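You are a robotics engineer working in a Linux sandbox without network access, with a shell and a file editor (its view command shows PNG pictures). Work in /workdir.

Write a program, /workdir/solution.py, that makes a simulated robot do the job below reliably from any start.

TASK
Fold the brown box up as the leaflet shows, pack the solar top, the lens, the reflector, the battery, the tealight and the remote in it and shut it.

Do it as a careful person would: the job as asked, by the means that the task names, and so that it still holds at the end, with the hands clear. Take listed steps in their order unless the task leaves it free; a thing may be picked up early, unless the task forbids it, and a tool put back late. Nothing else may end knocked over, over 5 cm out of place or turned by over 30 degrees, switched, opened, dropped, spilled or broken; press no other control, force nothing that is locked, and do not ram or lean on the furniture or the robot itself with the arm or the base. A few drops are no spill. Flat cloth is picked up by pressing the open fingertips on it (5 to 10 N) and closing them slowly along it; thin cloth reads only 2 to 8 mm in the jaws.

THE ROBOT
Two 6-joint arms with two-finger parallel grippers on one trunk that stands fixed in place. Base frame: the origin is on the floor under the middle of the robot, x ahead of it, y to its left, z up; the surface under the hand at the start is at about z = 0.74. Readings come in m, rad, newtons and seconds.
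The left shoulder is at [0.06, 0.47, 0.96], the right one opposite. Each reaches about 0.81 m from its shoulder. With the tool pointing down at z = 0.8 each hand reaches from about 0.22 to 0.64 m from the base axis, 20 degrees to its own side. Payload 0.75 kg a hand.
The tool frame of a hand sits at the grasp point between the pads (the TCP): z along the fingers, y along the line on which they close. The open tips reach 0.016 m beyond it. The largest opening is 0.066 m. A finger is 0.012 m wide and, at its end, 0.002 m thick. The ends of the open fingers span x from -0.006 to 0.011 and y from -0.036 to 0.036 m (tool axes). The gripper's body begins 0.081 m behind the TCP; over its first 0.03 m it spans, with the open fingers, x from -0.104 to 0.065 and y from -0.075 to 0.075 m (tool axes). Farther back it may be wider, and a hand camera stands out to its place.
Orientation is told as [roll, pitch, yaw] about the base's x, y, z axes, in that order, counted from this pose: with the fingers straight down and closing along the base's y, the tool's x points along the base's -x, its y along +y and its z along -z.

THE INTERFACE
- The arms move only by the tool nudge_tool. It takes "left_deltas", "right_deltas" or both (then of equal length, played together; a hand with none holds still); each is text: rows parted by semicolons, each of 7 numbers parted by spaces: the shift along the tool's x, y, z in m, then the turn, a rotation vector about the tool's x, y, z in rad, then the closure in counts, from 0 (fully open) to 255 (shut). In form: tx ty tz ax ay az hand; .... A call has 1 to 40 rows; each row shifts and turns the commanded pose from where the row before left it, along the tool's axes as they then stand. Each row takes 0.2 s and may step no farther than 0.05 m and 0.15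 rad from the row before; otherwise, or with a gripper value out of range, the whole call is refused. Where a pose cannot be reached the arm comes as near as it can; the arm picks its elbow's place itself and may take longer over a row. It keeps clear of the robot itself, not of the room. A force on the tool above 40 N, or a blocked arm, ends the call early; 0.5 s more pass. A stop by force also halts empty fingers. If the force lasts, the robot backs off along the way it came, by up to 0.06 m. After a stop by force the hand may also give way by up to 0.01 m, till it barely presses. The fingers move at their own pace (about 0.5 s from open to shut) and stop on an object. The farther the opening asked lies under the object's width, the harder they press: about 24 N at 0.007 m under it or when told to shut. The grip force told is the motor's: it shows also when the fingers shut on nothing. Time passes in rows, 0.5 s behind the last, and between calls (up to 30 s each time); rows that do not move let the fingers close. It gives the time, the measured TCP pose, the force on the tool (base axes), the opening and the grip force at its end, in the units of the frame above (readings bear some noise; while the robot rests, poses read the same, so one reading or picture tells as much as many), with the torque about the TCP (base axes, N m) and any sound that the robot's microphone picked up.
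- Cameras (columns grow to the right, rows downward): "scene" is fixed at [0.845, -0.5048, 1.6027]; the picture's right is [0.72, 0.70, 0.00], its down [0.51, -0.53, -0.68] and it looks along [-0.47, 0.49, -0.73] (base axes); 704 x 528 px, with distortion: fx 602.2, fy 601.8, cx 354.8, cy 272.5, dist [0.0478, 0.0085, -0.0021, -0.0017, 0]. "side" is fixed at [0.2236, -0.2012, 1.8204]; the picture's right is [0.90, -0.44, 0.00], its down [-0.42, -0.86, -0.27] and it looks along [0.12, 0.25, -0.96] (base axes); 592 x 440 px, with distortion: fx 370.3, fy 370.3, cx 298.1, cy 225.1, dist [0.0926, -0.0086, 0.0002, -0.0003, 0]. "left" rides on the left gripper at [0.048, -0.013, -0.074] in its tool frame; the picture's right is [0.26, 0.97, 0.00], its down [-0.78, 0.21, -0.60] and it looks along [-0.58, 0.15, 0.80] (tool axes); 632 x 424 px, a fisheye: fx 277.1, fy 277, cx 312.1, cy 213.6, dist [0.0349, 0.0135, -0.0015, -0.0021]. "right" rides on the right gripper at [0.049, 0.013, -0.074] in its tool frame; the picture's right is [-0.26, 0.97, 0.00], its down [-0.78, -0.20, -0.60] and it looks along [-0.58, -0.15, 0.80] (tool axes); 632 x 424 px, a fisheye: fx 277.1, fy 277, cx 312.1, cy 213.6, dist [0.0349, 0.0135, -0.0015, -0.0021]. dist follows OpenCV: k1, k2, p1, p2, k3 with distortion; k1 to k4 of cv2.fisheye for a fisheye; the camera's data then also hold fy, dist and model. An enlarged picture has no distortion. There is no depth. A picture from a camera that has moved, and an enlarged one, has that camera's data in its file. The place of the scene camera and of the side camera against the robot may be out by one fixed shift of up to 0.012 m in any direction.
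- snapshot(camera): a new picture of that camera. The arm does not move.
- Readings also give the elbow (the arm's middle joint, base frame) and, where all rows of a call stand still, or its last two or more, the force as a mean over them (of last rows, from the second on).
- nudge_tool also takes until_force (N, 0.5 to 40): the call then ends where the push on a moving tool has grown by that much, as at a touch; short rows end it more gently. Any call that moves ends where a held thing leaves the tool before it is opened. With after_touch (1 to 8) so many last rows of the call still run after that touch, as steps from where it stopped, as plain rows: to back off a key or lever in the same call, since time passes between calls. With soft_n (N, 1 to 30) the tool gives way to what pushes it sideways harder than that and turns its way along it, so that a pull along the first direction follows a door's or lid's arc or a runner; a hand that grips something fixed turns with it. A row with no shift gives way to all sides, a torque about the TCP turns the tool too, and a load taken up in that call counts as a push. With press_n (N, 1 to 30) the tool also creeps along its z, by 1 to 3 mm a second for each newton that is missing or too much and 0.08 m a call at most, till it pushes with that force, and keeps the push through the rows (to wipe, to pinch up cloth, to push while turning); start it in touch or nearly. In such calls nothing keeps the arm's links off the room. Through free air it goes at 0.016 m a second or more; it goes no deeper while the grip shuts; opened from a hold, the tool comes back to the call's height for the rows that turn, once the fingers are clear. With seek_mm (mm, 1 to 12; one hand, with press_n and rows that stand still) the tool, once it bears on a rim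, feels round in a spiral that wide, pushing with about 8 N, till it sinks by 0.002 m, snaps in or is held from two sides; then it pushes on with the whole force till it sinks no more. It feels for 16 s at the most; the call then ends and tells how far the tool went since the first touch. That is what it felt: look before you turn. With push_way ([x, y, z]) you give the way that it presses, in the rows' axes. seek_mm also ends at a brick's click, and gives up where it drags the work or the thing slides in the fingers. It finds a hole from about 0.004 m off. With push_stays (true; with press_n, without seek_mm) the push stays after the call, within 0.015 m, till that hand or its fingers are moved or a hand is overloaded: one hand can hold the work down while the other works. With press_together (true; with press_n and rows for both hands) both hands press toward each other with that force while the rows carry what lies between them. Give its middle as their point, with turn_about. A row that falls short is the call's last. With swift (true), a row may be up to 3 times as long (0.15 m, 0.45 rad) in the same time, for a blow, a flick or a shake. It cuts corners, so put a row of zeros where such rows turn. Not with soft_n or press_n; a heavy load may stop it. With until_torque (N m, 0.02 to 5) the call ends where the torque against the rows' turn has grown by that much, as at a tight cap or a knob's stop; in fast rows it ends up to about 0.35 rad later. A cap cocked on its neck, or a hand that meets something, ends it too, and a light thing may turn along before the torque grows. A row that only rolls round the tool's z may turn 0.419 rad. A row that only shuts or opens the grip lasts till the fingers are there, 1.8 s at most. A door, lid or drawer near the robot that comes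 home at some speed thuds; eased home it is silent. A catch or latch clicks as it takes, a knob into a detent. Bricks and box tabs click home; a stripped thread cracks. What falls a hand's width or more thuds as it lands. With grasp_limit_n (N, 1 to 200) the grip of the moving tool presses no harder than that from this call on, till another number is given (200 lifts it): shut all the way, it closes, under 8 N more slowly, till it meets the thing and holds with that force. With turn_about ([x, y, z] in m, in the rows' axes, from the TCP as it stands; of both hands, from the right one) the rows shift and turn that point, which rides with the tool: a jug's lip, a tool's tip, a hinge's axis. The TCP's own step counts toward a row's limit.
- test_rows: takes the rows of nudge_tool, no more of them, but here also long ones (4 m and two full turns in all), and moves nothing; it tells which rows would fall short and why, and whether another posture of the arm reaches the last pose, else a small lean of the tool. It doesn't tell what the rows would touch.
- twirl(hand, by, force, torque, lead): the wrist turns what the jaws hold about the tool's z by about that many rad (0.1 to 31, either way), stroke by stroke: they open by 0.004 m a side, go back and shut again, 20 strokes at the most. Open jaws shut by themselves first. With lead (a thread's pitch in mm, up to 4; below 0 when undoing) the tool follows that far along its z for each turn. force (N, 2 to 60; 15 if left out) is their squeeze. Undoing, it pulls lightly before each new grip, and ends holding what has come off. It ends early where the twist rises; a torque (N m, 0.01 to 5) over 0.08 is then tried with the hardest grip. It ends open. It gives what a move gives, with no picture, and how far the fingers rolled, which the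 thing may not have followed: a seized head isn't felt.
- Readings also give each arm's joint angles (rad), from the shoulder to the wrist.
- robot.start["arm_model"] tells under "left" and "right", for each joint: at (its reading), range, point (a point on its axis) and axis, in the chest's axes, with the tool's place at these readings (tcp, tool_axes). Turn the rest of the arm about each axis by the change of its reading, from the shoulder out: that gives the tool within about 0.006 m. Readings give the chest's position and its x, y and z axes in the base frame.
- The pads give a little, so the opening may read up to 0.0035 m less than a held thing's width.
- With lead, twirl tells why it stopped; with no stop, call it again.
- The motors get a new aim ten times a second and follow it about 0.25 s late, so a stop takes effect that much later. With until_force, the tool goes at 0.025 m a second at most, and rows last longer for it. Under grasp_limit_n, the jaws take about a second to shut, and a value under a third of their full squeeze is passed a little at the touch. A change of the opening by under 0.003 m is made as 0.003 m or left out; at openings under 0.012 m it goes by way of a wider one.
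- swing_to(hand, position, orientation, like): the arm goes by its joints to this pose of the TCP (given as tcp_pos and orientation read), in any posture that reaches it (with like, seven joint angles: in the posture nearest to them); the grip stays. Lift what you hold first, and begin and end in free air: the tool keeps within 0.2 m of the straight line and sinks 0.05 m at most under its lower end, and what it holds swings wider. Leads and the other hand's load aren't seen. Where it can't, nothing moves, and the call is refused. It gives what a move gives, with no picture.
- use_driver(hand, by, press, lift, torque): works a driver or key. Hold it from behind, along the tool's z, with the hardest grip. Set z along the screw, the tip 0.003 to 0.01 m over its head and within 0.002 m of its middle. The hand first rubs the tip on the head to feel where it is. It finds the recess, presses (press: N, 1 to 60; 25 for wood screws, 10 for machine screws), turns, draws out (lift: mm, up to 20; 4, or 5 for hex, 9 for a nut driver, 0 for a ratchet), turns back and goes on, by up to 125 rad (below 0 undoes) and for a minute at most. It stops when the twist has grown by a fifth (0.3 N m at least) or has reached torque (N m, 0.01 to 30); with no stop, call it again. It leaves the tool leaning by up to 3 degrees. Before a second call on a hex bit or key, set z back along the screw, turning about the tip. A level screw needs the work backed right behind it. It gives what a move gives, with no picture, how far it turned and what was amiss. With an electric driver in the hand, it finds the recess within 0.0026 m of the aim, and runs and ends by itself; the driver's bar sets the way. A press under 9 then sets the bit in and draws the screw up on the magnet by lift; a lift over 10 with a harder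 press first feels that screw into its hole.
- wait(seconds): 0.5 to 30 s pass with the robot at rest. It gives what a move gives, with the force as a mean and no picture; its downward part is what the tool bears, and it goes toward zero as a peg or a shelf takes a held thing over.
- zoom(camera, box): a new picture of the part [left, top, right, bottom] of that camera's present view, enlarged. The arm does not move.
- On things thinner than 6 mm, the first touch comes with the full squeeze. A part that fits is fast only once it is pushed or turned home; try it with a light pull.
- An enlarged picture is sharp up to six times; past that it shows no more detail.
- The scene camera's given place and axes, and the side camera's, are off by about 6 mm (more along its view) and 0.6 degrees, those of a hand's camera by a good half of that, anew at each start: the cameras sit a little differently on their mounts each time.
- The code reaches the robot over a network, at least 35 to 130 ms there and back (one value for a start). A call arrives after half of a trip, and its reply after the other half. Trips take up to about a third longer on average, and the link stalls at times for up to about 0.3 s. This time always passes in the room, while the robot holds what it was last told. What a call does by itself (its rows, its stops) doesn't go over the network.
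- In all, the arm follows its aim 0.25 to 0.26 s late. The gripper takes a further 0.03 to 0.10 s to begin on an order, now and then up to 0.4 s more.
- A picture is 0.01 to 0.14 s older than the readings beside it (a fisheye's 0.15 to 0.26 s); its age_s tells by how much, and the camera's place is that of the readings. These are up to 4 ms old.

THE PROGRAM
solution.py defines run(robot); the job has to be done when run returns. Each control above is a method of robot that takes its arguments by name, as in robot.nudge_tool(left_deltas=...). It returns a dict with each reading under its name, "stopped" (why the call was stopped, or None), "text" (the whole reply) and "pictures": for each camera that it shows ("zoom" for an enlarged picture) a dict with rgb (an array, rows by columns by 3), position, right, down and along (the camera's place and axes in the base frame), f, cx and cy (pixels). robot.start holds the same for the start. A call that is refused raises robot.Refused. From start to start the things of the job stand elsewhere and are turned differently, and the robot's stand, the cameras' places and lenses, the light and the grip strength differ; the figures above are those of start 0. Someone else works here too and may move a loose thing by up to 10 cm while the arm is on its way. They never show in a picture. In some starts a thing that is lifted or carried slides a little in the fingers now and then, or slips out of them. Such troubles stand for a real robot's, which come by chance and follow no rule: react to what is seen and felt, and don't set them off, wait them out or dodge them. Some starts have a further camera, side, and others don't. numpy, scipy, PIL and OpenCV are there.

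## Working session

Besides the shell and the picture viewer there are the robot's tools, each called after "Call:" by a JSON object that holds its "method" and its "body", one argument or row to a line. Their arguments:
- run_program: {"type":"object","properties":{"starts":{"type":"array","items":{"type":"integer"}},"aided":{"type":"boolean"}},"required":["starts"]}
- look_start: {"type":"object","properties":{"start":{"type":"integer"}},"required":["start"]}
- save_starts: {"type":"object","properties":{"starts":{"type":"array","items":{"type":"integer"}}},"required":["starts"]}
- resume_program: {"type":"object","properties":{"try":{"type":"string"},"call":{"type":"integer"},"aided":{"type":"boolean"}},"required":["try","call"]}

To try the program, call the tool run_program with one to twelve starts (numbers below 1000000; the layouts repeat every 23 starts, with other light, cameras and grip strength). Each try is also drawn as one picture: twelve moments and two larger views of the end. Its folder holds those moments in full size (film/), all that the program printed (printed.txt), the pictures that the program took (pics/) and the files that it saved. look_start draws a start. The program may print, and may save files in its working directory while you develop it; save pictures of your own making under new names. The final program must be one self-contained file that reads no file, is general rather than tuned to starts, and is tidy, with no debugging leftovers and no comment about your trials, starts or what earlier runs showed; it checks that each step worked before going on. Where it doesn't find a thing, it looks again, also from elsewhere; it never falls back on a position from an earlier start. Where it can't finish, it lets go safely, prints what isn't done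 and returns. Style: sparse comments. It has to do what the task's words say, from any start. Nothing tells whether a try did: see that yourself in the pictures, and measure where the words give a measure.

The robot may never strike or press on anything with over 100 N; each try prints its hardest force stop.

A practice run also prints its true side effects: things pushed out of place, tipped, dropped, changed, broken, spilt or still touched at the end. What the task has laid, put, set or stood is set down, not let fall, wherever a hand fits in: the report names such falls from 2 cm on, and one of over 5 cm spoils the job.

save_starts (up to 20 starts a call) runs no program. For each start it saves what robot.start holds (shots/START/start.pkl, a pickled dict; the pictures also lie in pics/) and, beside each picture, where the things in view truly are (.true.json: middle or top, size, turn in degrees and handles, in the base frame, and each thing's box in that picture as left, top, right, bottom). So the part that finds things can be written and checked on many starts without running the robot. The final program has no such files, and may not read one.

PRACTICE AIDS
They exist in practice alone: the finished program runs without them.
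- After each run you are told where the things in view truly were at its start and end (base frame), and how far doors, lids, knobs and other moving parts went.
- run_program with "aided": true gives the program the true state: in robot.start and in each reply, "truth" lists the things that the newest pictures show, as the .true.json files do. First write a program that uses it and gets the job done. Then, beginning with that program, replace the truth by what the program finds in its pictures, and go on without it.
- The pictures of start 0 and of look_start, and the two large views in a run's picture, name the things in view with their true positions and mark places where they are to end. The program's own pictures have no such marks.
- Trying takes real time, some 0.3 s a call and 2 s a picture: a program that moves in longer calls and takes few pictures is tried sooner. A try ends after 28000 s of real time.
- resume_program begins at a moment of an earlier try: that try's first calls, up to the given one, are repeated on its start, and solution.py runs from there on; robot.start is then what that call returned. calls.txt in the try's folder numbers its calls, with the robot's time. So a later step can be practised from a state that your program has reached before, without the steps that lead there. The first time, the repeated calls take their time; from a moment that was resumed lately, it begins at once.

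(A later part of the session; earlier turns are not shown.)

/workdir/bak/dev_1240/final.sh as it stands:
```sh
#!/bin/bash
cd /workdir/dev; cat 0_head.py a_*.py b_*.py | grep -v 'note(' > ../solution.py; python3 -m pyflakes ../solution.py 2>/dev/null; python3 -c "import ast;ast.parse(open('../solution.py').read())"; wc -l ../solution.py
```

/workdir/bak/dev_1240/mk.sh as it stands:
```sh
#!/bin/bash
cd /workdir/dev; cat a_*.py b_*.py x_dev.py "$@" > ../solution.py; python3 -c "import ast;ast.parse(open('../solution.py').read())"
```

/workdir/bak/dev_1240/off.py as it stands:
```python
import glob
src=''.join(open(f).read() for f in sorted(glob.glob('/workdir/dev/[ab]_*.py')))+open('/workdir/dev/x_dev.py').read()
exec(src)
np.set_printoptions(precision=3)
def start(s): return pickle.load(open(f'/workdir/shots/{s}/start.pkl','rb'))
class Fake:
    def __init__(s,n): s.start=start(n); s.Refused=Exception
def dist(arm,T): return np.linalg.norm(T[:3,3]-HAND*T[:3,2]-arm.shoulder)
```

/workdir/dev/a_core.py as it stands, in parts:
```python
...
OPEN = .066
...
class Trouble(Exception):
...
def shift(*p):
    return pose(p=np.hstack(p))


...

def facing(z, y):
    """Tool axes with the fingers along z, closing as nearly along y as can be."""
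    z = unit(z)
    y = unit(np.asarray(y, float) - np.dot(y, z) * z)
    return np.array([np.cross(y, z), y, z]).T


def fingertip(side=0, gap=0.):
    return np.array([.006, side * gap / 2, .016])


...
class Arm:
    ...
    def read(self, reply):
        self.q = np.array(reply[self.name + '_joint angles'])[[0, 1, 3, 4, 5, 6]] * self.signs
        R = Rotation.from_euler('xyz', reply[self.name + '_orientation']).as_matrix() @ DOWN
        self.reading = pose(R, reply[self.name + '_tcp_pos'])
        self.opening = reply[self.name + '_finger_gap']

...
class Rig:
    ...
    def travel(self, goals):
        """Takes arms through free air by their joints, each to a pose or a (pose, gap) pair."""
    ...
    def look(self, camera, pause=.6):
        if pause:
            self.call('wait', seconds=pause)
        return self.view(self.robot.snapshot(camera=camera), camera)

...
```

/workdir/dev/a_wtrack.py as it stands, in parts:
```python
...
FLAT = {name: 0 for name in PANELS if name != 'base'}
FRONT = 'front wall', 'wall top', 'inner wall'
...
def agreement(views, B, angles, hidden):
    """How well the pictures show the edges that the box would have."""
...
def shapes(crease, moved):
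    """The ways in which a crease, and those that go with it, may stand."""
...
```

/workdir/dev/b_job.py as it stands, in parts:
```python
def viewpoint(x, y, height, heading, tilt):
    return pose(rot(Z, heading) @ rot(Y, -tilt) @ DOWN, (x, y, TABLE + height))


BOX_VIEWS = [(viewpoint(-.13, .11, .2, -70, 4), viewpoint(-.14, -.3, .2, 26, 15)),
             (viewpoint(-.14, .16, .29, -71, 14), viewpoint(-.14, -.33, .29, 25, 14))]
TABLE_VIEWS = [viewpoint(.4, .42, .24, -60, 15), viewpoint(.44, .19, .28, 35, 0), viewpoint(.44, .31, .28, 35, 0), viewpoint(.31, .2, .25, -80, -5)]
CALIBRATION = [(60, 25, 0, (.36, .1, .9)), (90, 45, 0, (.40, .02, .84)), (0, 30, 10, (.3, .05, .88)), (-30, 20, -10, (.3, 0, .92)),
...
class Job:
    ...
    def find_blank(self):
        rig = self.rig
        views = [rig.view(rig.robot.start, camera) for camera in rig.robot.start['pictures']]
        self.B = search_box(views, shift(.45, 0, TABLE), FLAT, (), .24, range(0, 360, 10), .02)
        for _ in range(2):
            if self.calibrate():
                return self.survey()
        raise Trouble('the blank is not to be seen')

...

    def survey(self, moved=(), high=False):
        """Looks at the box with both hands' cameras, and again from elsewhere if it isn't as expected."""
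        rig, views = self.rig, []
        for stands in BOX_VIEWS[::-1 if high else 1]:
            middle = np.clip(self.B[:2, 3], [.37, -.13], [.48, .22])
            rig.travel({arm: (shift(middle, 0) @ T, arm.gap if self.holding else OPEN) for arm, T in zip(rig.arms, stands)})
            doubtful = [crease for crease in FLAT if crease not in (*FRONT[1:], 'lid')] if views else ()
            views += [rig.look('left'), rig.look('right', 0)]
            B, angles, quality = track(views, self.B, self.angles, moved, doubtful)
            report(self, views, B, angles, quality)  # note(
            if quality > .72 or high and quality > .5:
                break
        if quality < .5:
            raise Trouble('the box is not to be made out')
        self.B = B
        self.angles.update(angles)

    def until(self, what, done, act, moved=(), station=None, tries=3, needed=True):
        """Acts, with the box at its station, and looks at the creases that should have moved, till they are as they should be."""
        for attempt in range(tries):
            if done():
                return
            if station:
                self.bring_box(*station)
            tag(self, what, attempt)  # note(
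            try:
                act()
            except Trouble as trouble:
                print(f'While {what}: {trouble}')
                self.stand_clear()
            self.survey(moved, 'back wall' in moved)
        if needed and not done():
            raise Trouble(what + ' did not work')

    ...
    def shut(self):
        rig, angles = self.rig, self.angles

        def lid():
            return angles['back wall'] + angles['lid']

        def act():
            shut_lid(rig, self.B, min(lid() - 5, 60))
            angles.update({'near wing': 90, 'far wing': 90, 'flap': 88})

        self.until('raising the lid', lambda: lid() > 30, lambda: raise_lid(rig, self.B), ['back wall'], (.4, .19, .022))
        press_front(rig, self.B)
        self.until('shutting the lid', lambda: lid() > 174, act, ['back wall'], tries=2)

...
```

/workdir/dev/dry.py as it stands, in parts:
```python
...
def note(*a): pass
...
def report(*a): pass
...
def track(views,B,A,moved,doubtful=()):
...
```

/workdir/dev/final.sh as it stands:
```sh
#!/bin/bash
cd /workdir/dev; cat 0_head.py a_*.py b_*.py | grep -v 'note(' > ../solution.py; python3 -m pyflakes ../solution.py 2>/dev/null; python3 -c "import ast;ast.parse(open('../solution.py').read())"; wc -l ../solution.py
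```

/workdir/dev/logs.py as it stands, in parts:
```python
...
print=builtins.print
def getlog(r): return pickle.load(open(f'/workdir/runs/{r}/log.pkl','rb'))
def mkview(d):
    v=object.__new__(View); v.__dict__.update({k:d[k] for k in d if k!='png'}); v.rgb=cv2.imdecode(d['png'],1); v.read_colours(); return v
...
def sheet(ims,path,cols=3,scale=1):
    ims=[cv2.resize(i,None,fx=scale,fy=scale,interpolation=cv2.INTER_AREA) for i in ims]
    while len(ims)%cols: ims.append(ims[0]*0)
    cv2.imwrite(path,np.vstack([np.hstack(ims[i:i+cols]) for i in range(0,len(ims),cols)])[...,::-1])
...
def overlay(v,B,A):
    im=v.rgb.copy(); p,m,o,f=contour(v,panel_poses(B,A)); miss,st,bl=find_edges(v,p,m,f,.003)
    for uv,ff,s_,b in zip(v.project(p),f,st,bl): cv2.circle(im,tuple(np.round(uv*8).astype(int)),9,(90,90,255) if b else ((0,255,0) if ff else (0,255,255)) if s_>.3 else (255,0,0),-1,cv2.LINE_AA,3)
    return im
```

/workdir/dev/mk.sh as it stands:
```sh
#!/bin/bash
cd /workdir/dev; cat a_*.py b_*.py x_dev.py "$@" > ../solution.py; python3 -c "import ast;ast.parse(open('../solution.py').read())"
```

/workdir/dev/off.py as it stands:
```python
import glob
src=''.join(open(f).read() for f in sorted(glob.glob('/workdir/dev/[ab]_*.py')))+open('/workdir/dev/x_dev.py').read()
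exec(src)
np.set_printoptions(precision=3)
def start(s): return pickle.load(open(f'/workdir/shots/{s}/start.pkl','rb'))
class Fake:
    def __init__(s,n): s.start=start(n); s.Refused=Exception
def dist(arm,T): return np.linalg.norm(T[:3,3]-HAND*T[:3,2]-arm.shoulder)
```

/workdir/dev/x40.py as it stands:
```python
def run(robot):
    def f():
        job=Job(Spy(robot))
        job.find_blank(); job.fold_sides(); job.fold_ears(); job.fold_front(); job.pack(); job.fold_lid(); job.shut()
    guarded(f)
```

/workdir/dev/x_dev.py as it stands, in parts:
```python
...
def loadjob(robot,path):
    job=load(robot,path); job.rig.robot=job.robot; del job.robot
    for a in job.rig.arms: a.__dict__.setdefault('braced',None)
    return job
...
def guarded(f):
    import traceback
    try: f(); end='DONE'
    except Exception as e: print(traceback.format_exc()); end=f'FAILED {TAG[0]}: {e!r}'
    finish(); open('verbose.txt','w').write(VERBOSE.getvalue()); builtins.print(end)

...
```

View /tmp/a.png

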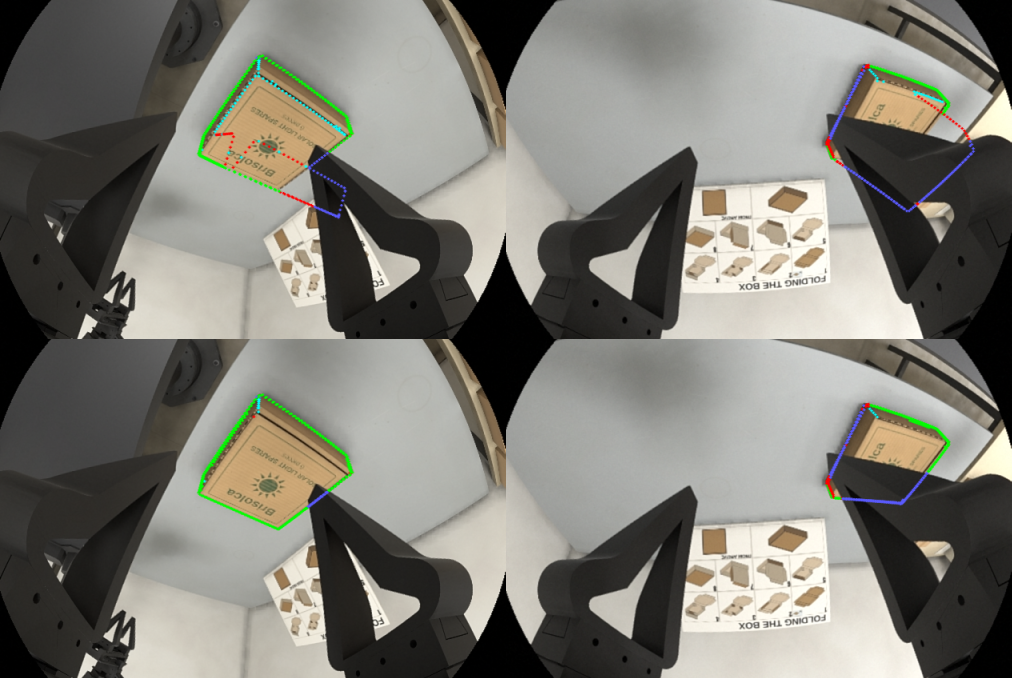

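```bash
cd /workdir; python3 - <<'EOF'
def sub(p,*pairs):
    s=open(p).read()
    for a,b in pairs:
        assert s.count(a)==1,(p,a,s.count(a))
        s=s.replace(a,b)
    open(p,'w').write(s)
s=open('dev/b_job.py').read()
old=s[s.index("    def survey(self"):s.index("    def until(self")]
sub('dev/b_job.py',
(old,'''    def look_from(self, stands):
        rig, middle = self.rig, np.clip(self.B[:2, 3], [.37, -.13], [.48, .22])
        rig.travel({arm: (shift(middle, 0) @ T, arm.gap if self.holding else OPEN) for arm, T in zip(rig.arms, stands)})
        return [rig.look('left'), rig.look('right', 0)]

    def survey(self, moved=()):
        """Looks at the box with both hands' cameras, and again from elsewhere if it isn't as expected."""
        views = self.look_from(LID_STANDS) + self.look_from(HIGH_STANDS) if 'back wall' in moved else self.look_from(LOW_STANDS)
        B, angles, quality = track(views, self.B, self.angles, moved)
        report(self, views, B, angles, quality)  # note(
        if quality < (.5 if 'back wall' in moved else .72):
            views += self.look_from(HIGH_STANDS)
            B, angles, quality = track(views, self.B, self.angles, moved, [crease for crease in FLAT if crease not in (*FRONT[1:], 'lid')])
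            report(self, views, B, angles, quality)  # note(
        if quality < .5:
            raise Trouble('the box is not to be made out')
        self.B = B
        self.angles.update(angles)

'''),
("""BOX_VIEWS = [(viewpoint(-.13, .11, .2, -70, 4), viewpoint(-.14, -.3, .2, 26, 15)),
             (viewpoint(-.14, .16, .29, -71, 14), viewpoint(-.14, -.33, .29, 25, 14))]
""","""LOW_STANDS = viewpoint(-.13, .11, .2, -70, 4), viewpoint(-.14, -.3, .2, 26, 15)
HIGH_STANDS = viewpoint(-.14, .16, .29, -71, 14), viewpoint(-.14, -.33, .29, 25, 14)
LID_STANDS = viewpoint(-.14, .07, .17, -40, 15), viewpoint(-.15, -.27, .29, 52, 25)
"""),
("self.survey(moved, 'back wall' in moved)","self.survey(moved)"),
("lambda: lid() > 174, act, ['back wall'], tries=2)","lambda: lid() > 174 and angles['flap'] > 60, act, ['back wall', 'flap'], tries=2)"))
EOF
grep -n "## raising\|## shutting" runs/074_start59/verbose.txt | cut -c1-60; dev/mk.sh x40.py; python3 dev/dry.py 13 2>&1 | tail -5 | cut -c1-200
```

```text
268:## raising the lid 0 call 828
275:## shutting the lid 0 call 857
301:## shutting the lid 1 call 889
  seating the tabs l.fore=0.042 r.keep=0.021
  creasing the far wing l.joint=0.110
  folding the near wing in r.keep=0.025
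  folding the flap in l.joint=0.112
552 calls
```

```bash
cd /workdir; python3 - <<'EOF'
def sub(p,*pairs):
    s=open(p).read()
    for a,b in pairs:
        assert s.count(a)==1,(p,a,s.count(a))
        s=s.replace(a,b)
    open(p,'w').write(s)
sub('dev/b_job.py',
("""        views = self.look_from(LID_STANDS) + self.look_from(HIGH_STANDS) if 'back wall' in moved else self.look_from(LOW_STANDS)
""","""        lid_moved = 'back wall' in moved
        views = self.look_from(HIGH_STANDS) + self.look_from(LID_STANDS) if lid_moved else self.look_from(LOW_STANDS)
"""),
("""        if quality < (.5 if 'back wall' in moved else .72):
            views += self.look_from(HIGH_STANDS)
""","""        if quality < (.5 if lid_moved else .72):
            views += self.look_from(LOW_STANDS if lid_moved else HIGH_STANDS)
"""),
("viewpoint(-.14, .07, .17, -40, 15), viewpoint(-.15, -.27, .29, 52, 25)","viewpoint(-.17, .08, .17, -35, 15), viewpoint(-.15, -.32, .29, 56, 25)"))
EOF
cat > dev/x44.py <<'EOF'
def run(robot):
    def f():
        job=loadjob(robot,'074_start59/c828'); rig=job.rig
        for a in rig.arms: a.astray=False
        job.shut()
    guarded(f)
EOF
dev/mk.sh x40.py; python3 dev/dry.py 13 2>&1 | tail -3 | cut -c1-200; dev/mk.sh x44.py
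```

```text
  folding the near wing in r.keep=0.025
  folding the flap in l.joint=0.112
552 calls
```

Call:
{"method": "resume_program", "body": {
  "try": "074_start59",
  "call": 828,
  "aided": true
}}

```text
start 59: the program ran to its end; ended at 1818 s after 72 calls; force stops 0; side effects: none; picture: runs/075_start59/film.png
truly, at the start (base frame, m): brown box middle [0.434, -0.043, 0.741], turned -156.0 degrees; solar top middle [0.34, 0.212, 0.75], turned 16.0 degrees; brown box inside top [0.434, -0.044, 0.743], turned -156.0 degrees; lens middle [0.308, 0.296, 0.751], turned -15.0 degrees; reflector middle [0.447, 0.241, 0.752], turned 12.0 degrees; battery middle [0.435, 0.347, 0.748], turned 5.0 degrees; tealight middle [0.541, 0.195, 0.753], turned 31.0 degrees; remote middle [0.514, 0.377, 0.748], turned -11.0 degrees; brown box front wall middle [0.38, 0.078, 0.741], turned to -0.0 degrees (shut 90.0, open 0.0); brown box right front ear middle [0.264, 0.027, 0.741], turned to -0.0 degrees (shut 90.0, open 0.0); brown box wall top middle [0.368, 0.105, 0.741], turned to -0.0 degrees (shut 90.0, open 0.0); brown box right side middle [0.317, -0.094, 0.741], turned to 0.0 degrees (shut 90.0, open 0.0); brown box inner wall middle [0.357, 0.13, 0.741], turned to 0.0 degrees (shut 90.0, open 0.0); brown box left front ear middle [0.496, 0.13, 0.741], turned to -0.0 degrees (shut 90.0, open 0.0); brown box left side middle [0.55, 0.009, 0.741], turned to 0.0 degrees (shut 90.0, open 0.0); brown box back wall middle [0.487, -0.164, 0.741], turned to -0.0 degrees (shut 90.0, open 0.0)
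truly, at the end (base frame, m): brown box middle [0.409, 0.201, 0.741], turned -179.0 degrees; solar top middle [0.456, 0.138, 0.753], turned 1.0 degrees; brown box inside top [0.409, 0.199, 0.743], turned -179.0 degrees; lens middle [0.372, 0.138, 0.754], turned -45.0 degrees; reflector middle [0.453, 0.192, 0.755], turned -32.0 degrees; battery middle [0.371, 0.2, 0.751], turned -89.0 degrees; tealight middle [0.373, 0.256, 0.756], turned 1.0 degrees; remote middle [0.454, 0.259, 0.751], turned -88.0 degrees; brown box right front ear middle [0.335, 0.303, 0.767], turned to 89.6 degrees (shut 90.0, open 0.0); brown box right side middle [0.308, 0.199, 0.767], turned to 90.4 degrees (shut 90.0, open 0.0); brown box right lid wing middle [0.314, 0.196, 0.77], turned to 94.6 degrees (shut 90.0, open 0.0); brown box wall top middle [0.407, 0.305, 0.793], turned to 88.5 degrees (shut 90.0, open 0.0); brown box inner wall middle [0.407, 0.301, 0.768], turned to 90.7 degrees (shut 90.0, open 0.0); brown box lid flap middle [0.407, 0.296, 0.767], turned to 86.2 degrees (shut 90.0, open 0.0); brown box front wall middle [0.407, 0.308, 0.767], turned to 89.4 degrees (shut 90.0, open 0.0); brown box lid middle [0.409, 0.194, 0.79], turned to 93.6 degrees (shut 90.0, open 0.0)
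truly, parts that move: brown box front wall turns from 90 (shut) to 0 (open) degrees: -0 at the start, -0.1 to 90.8 on the way, 89.4 at the end; brown box right front ear turns from 90 (shut) to 0 (open) degrees: -0 at the start, -69.3 to 159.3 on the way, 89.6 at the end; brown box wall top turns from 90 (shut) to 0 (open) degrees: -0 at the start, -0 to 98.2 on the way, 88.5 at the end; brown box right side turns from 90 (shut) to 0 (open) degrees: 0 at the start, -0.1 to 158.2 on the way, 90.4 at the end; brown box inner wall turns from 90 (shut) to 0 (open) degrees: 0 at the start, 0 to 110.4 on the way, 90.7 at the end; brown box left front ear turns from 90 (shut) to 0 (open) degrees: -0 at the start, -70.4 to 158.7 on the way, 89.6 at the end; brown box left side turns from 90 (shut) to 0 (open) degrees: 0 at the start, 0 to 158.5 on the way, 90.1 at the end; brown box back wall turns from 90 (shut) to 0 (open) degrees: -0 at the start, -3.2 to 90.5 on the way, 87.6 at the end
DONE
```

```bash
cd /workdir; cat runs/075_start59/out.txt; cat > dev/ts.py <<'EOF'
exec(open('/workdir/dev/logs.py').read())
L=getlog('075_start59'); ims=[]
for e in L:
    V=[mkview(d) for d in e['views']]
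    ims+=[overlay(v,e['B'],e['angles']) for v in V[2:]]
    o=sorted([(round(float(agreement(V,e['B'],{**e['angles'],**s},()))),*s.values()) for s in shapes('back wall',[])])[::-1][:8]; print(o)
    o=[(round(float(agreement(V,e['B'],{**e['angles'],**s},()))),*s.values()) for s in shapes('flap',[])[::3]]; print(o)
sheet(ims,'/tmp/a.png',2,.7)
EOF
python3 dev/ts.py
```

```text
raising the lid  q68 [5 -1 0.4] bwall=30/0 lid=19/-0 Nbear=90/90 Ffear=102/90 @0.413,0.200,2
shutting the lid  q82 [4 0 -0.1] fwall=98/89 walltop=88/88 innerwall=92/91 bwall=91/0 lid=89/94 flap=75/86 @0.413,0.202,1
[(87, 50, -10), (69, 30, 20), (55, 20, 32), (46, 40, 2), (-47, 40, 8), (-57, 88, 92), (-63, 30, 14), (-91, 30, 26)]
[(100, 0), (95, 12), (74, 24), (96, 36), (97, 48), (110, 60), (88, 72), (74, 84), (79, 96), (79, 108)]
[(102, 88, 92), (-150, 88, 86), (-163, 88, 68), (-179, 88, 62), (-184, 88, 80), (-191, 88, 50), (-195, 88, 56), (-215, 88, 74)]
[(-33, 0), (-36, 12), (-33, 24), (12, 36), (18, 48), (30, 60), (88, 72), (94, 84), (94, 96), (94, 108)]
```

View /tmp/a.png

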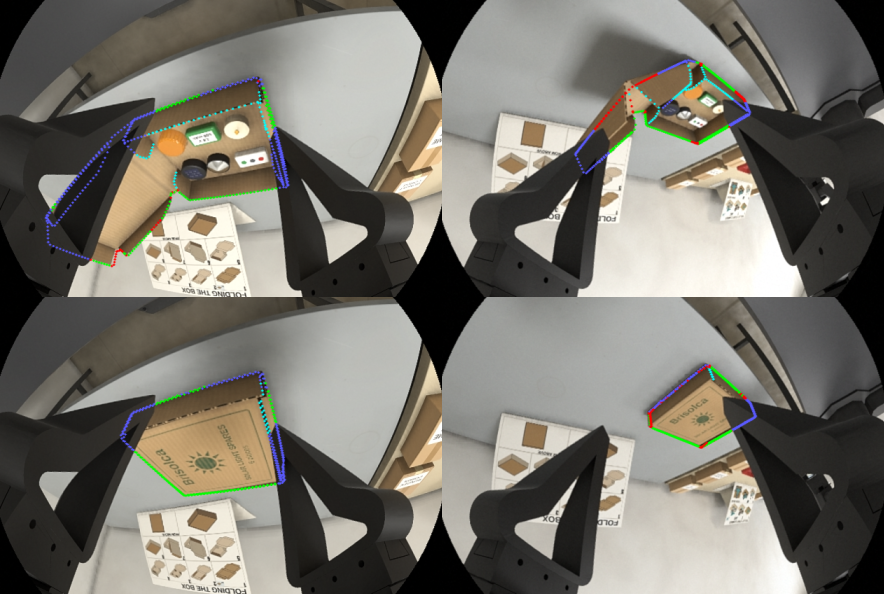

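```bash
cd /workdir; sed -i "s/angles\['flap'\] > 60, act/angles['flap'] > 45, act/" dev/b_job.py; dev/final.sh; python3 - <<'EOF'
import ast,re,collections
src=open('/workdir/solution.py').read(); t=ast.parse(src)
names=collections.Counter(re.findall(r'[A-Za-z_]\w*',src))
defs=set()
for n in ast.walk(t):
    if isinstance(n,(ast.FunctionDef,ast.ClassDef)): defs.add(n.name)
    if isinstance(n,ast.Name) and isinstance(n.ctx,ast.Store): defs.add(n.id)
    if isinstance(n,ast.Attribute) and isinstance(n.ctx,ast.Store): defs.add(n.attr)
    if isinstance(n,ast.arg): defs.add(n.arg)
print('once:',[d for d in defs if names[d]<2])
for f in ast.walk(t):
    if isinstance(f,ast.FunctionDef):
        st={n.id for n in ast.walk(f) if isinstance(n,ast.Name) and isinstance(n.ctx,ast.Store)}|{a.arg for a in f.args.args}
        ld={n.id for n in ast.walk(f) if isinstance(n,ast.Name) and isinstance(n.ctx,ast.Load)}
        if st-ld-{'_','self'}: print(f.name,st-ld-{'_','self'})
import builtins
ld={n.id for n in ast.walk(t) if isinstance(n,ast.Name) and isinstance(n.ctx,ast.Load)}
print('undefined',ld-defs-set(dir(builtins)))
print(max(map(len,src.split('\n'))), [l for l in src.split('\n') if 'print(' in l or '#' in l])
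EOF
grep -c '' solution.py
```

```text
1531 ../solution.py
once: ['facing', 'run']
until {'attempt'}
pack {'attempt'}
undefined {'re', 'Rotation', 'map_coordinates', 'np', 'trouble', 'cv2', 'least_squares'}
150 ["                print(f'While {what}: {trouble}')", "        print(f'Stopped: {trouble}. Not done:', ', '.join(name for name, _ in steps))", "            print(f'Could not clear the hands: {trouble}')", "        print('The box is folded, packed and shut.')"]
1531
```

```bash
cd /workdir; python3 - <<'EOF'
s=open('dev/a_core.py').read()
a=s.index('def facing'); b=s.index('def fingertip')
open('dev/a_core.py','w').write(s[:a]+s[b:])
s=open('dev/b_job.py').read()
s=s.replace("for attempt in range","for _ in range").replace(", attempt)  # note(",", _)  # note(")
open('dev/b_job.py','w').write(s)
EOF
dev/final.sh; cp solution.py bak/final_1300.py; head -30 solution.py
```

```text
1524 ../solution.py
"""Folds a flat mailer box, packs six things in it and shuts it, with two arms and their wrist cameras.

The box's frame has its origin under the middle of the base, y towards the front wall and x along that wall, away from the robot.
"""
import re

import cv2
import numpy as np
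from scipy.ndimage import map_coordinates
from scipy.optimize import least_squares
from scipy.spatial.transform import Rotation

X, Y, Z = np.eye(3)
inv = np.linalg.inv
DOWN = np.diag([-1., 1., -1.])
UPPER_ARM, FOREARM, HAND = .3059, .3, .1998
UPPER_BEND = np.arctan2(.3, .06)
JOINT_LOW = np.array([-3.0, -1.78, .07, -3.0, -1.8, -3.0])
JOINT_HIGH = np.array([3.0, 1.2, 3.07, 3.0, 2.16, 3.0])
JOINT_FRICTION = np.array([.0035, .012, .0075, .004, .004, .004])
JOINT_STIFFNESS = np.array([110., 265., 230., 60., 80., 15.])
OPEN = .066
HAND_BODY = np.array([(x, side * y, z) for side in (-1, 1) for x, y, z in (
    (.02, .076, -.072), (-.02, .076, -.072), (.02, .076, -.1), (-.02, .076, -.1), (.065, .027, -.074), (-.104, .026, -.085))])
TABLE, CARD = .74, .003


class Trouble(Exception):
    pass
```

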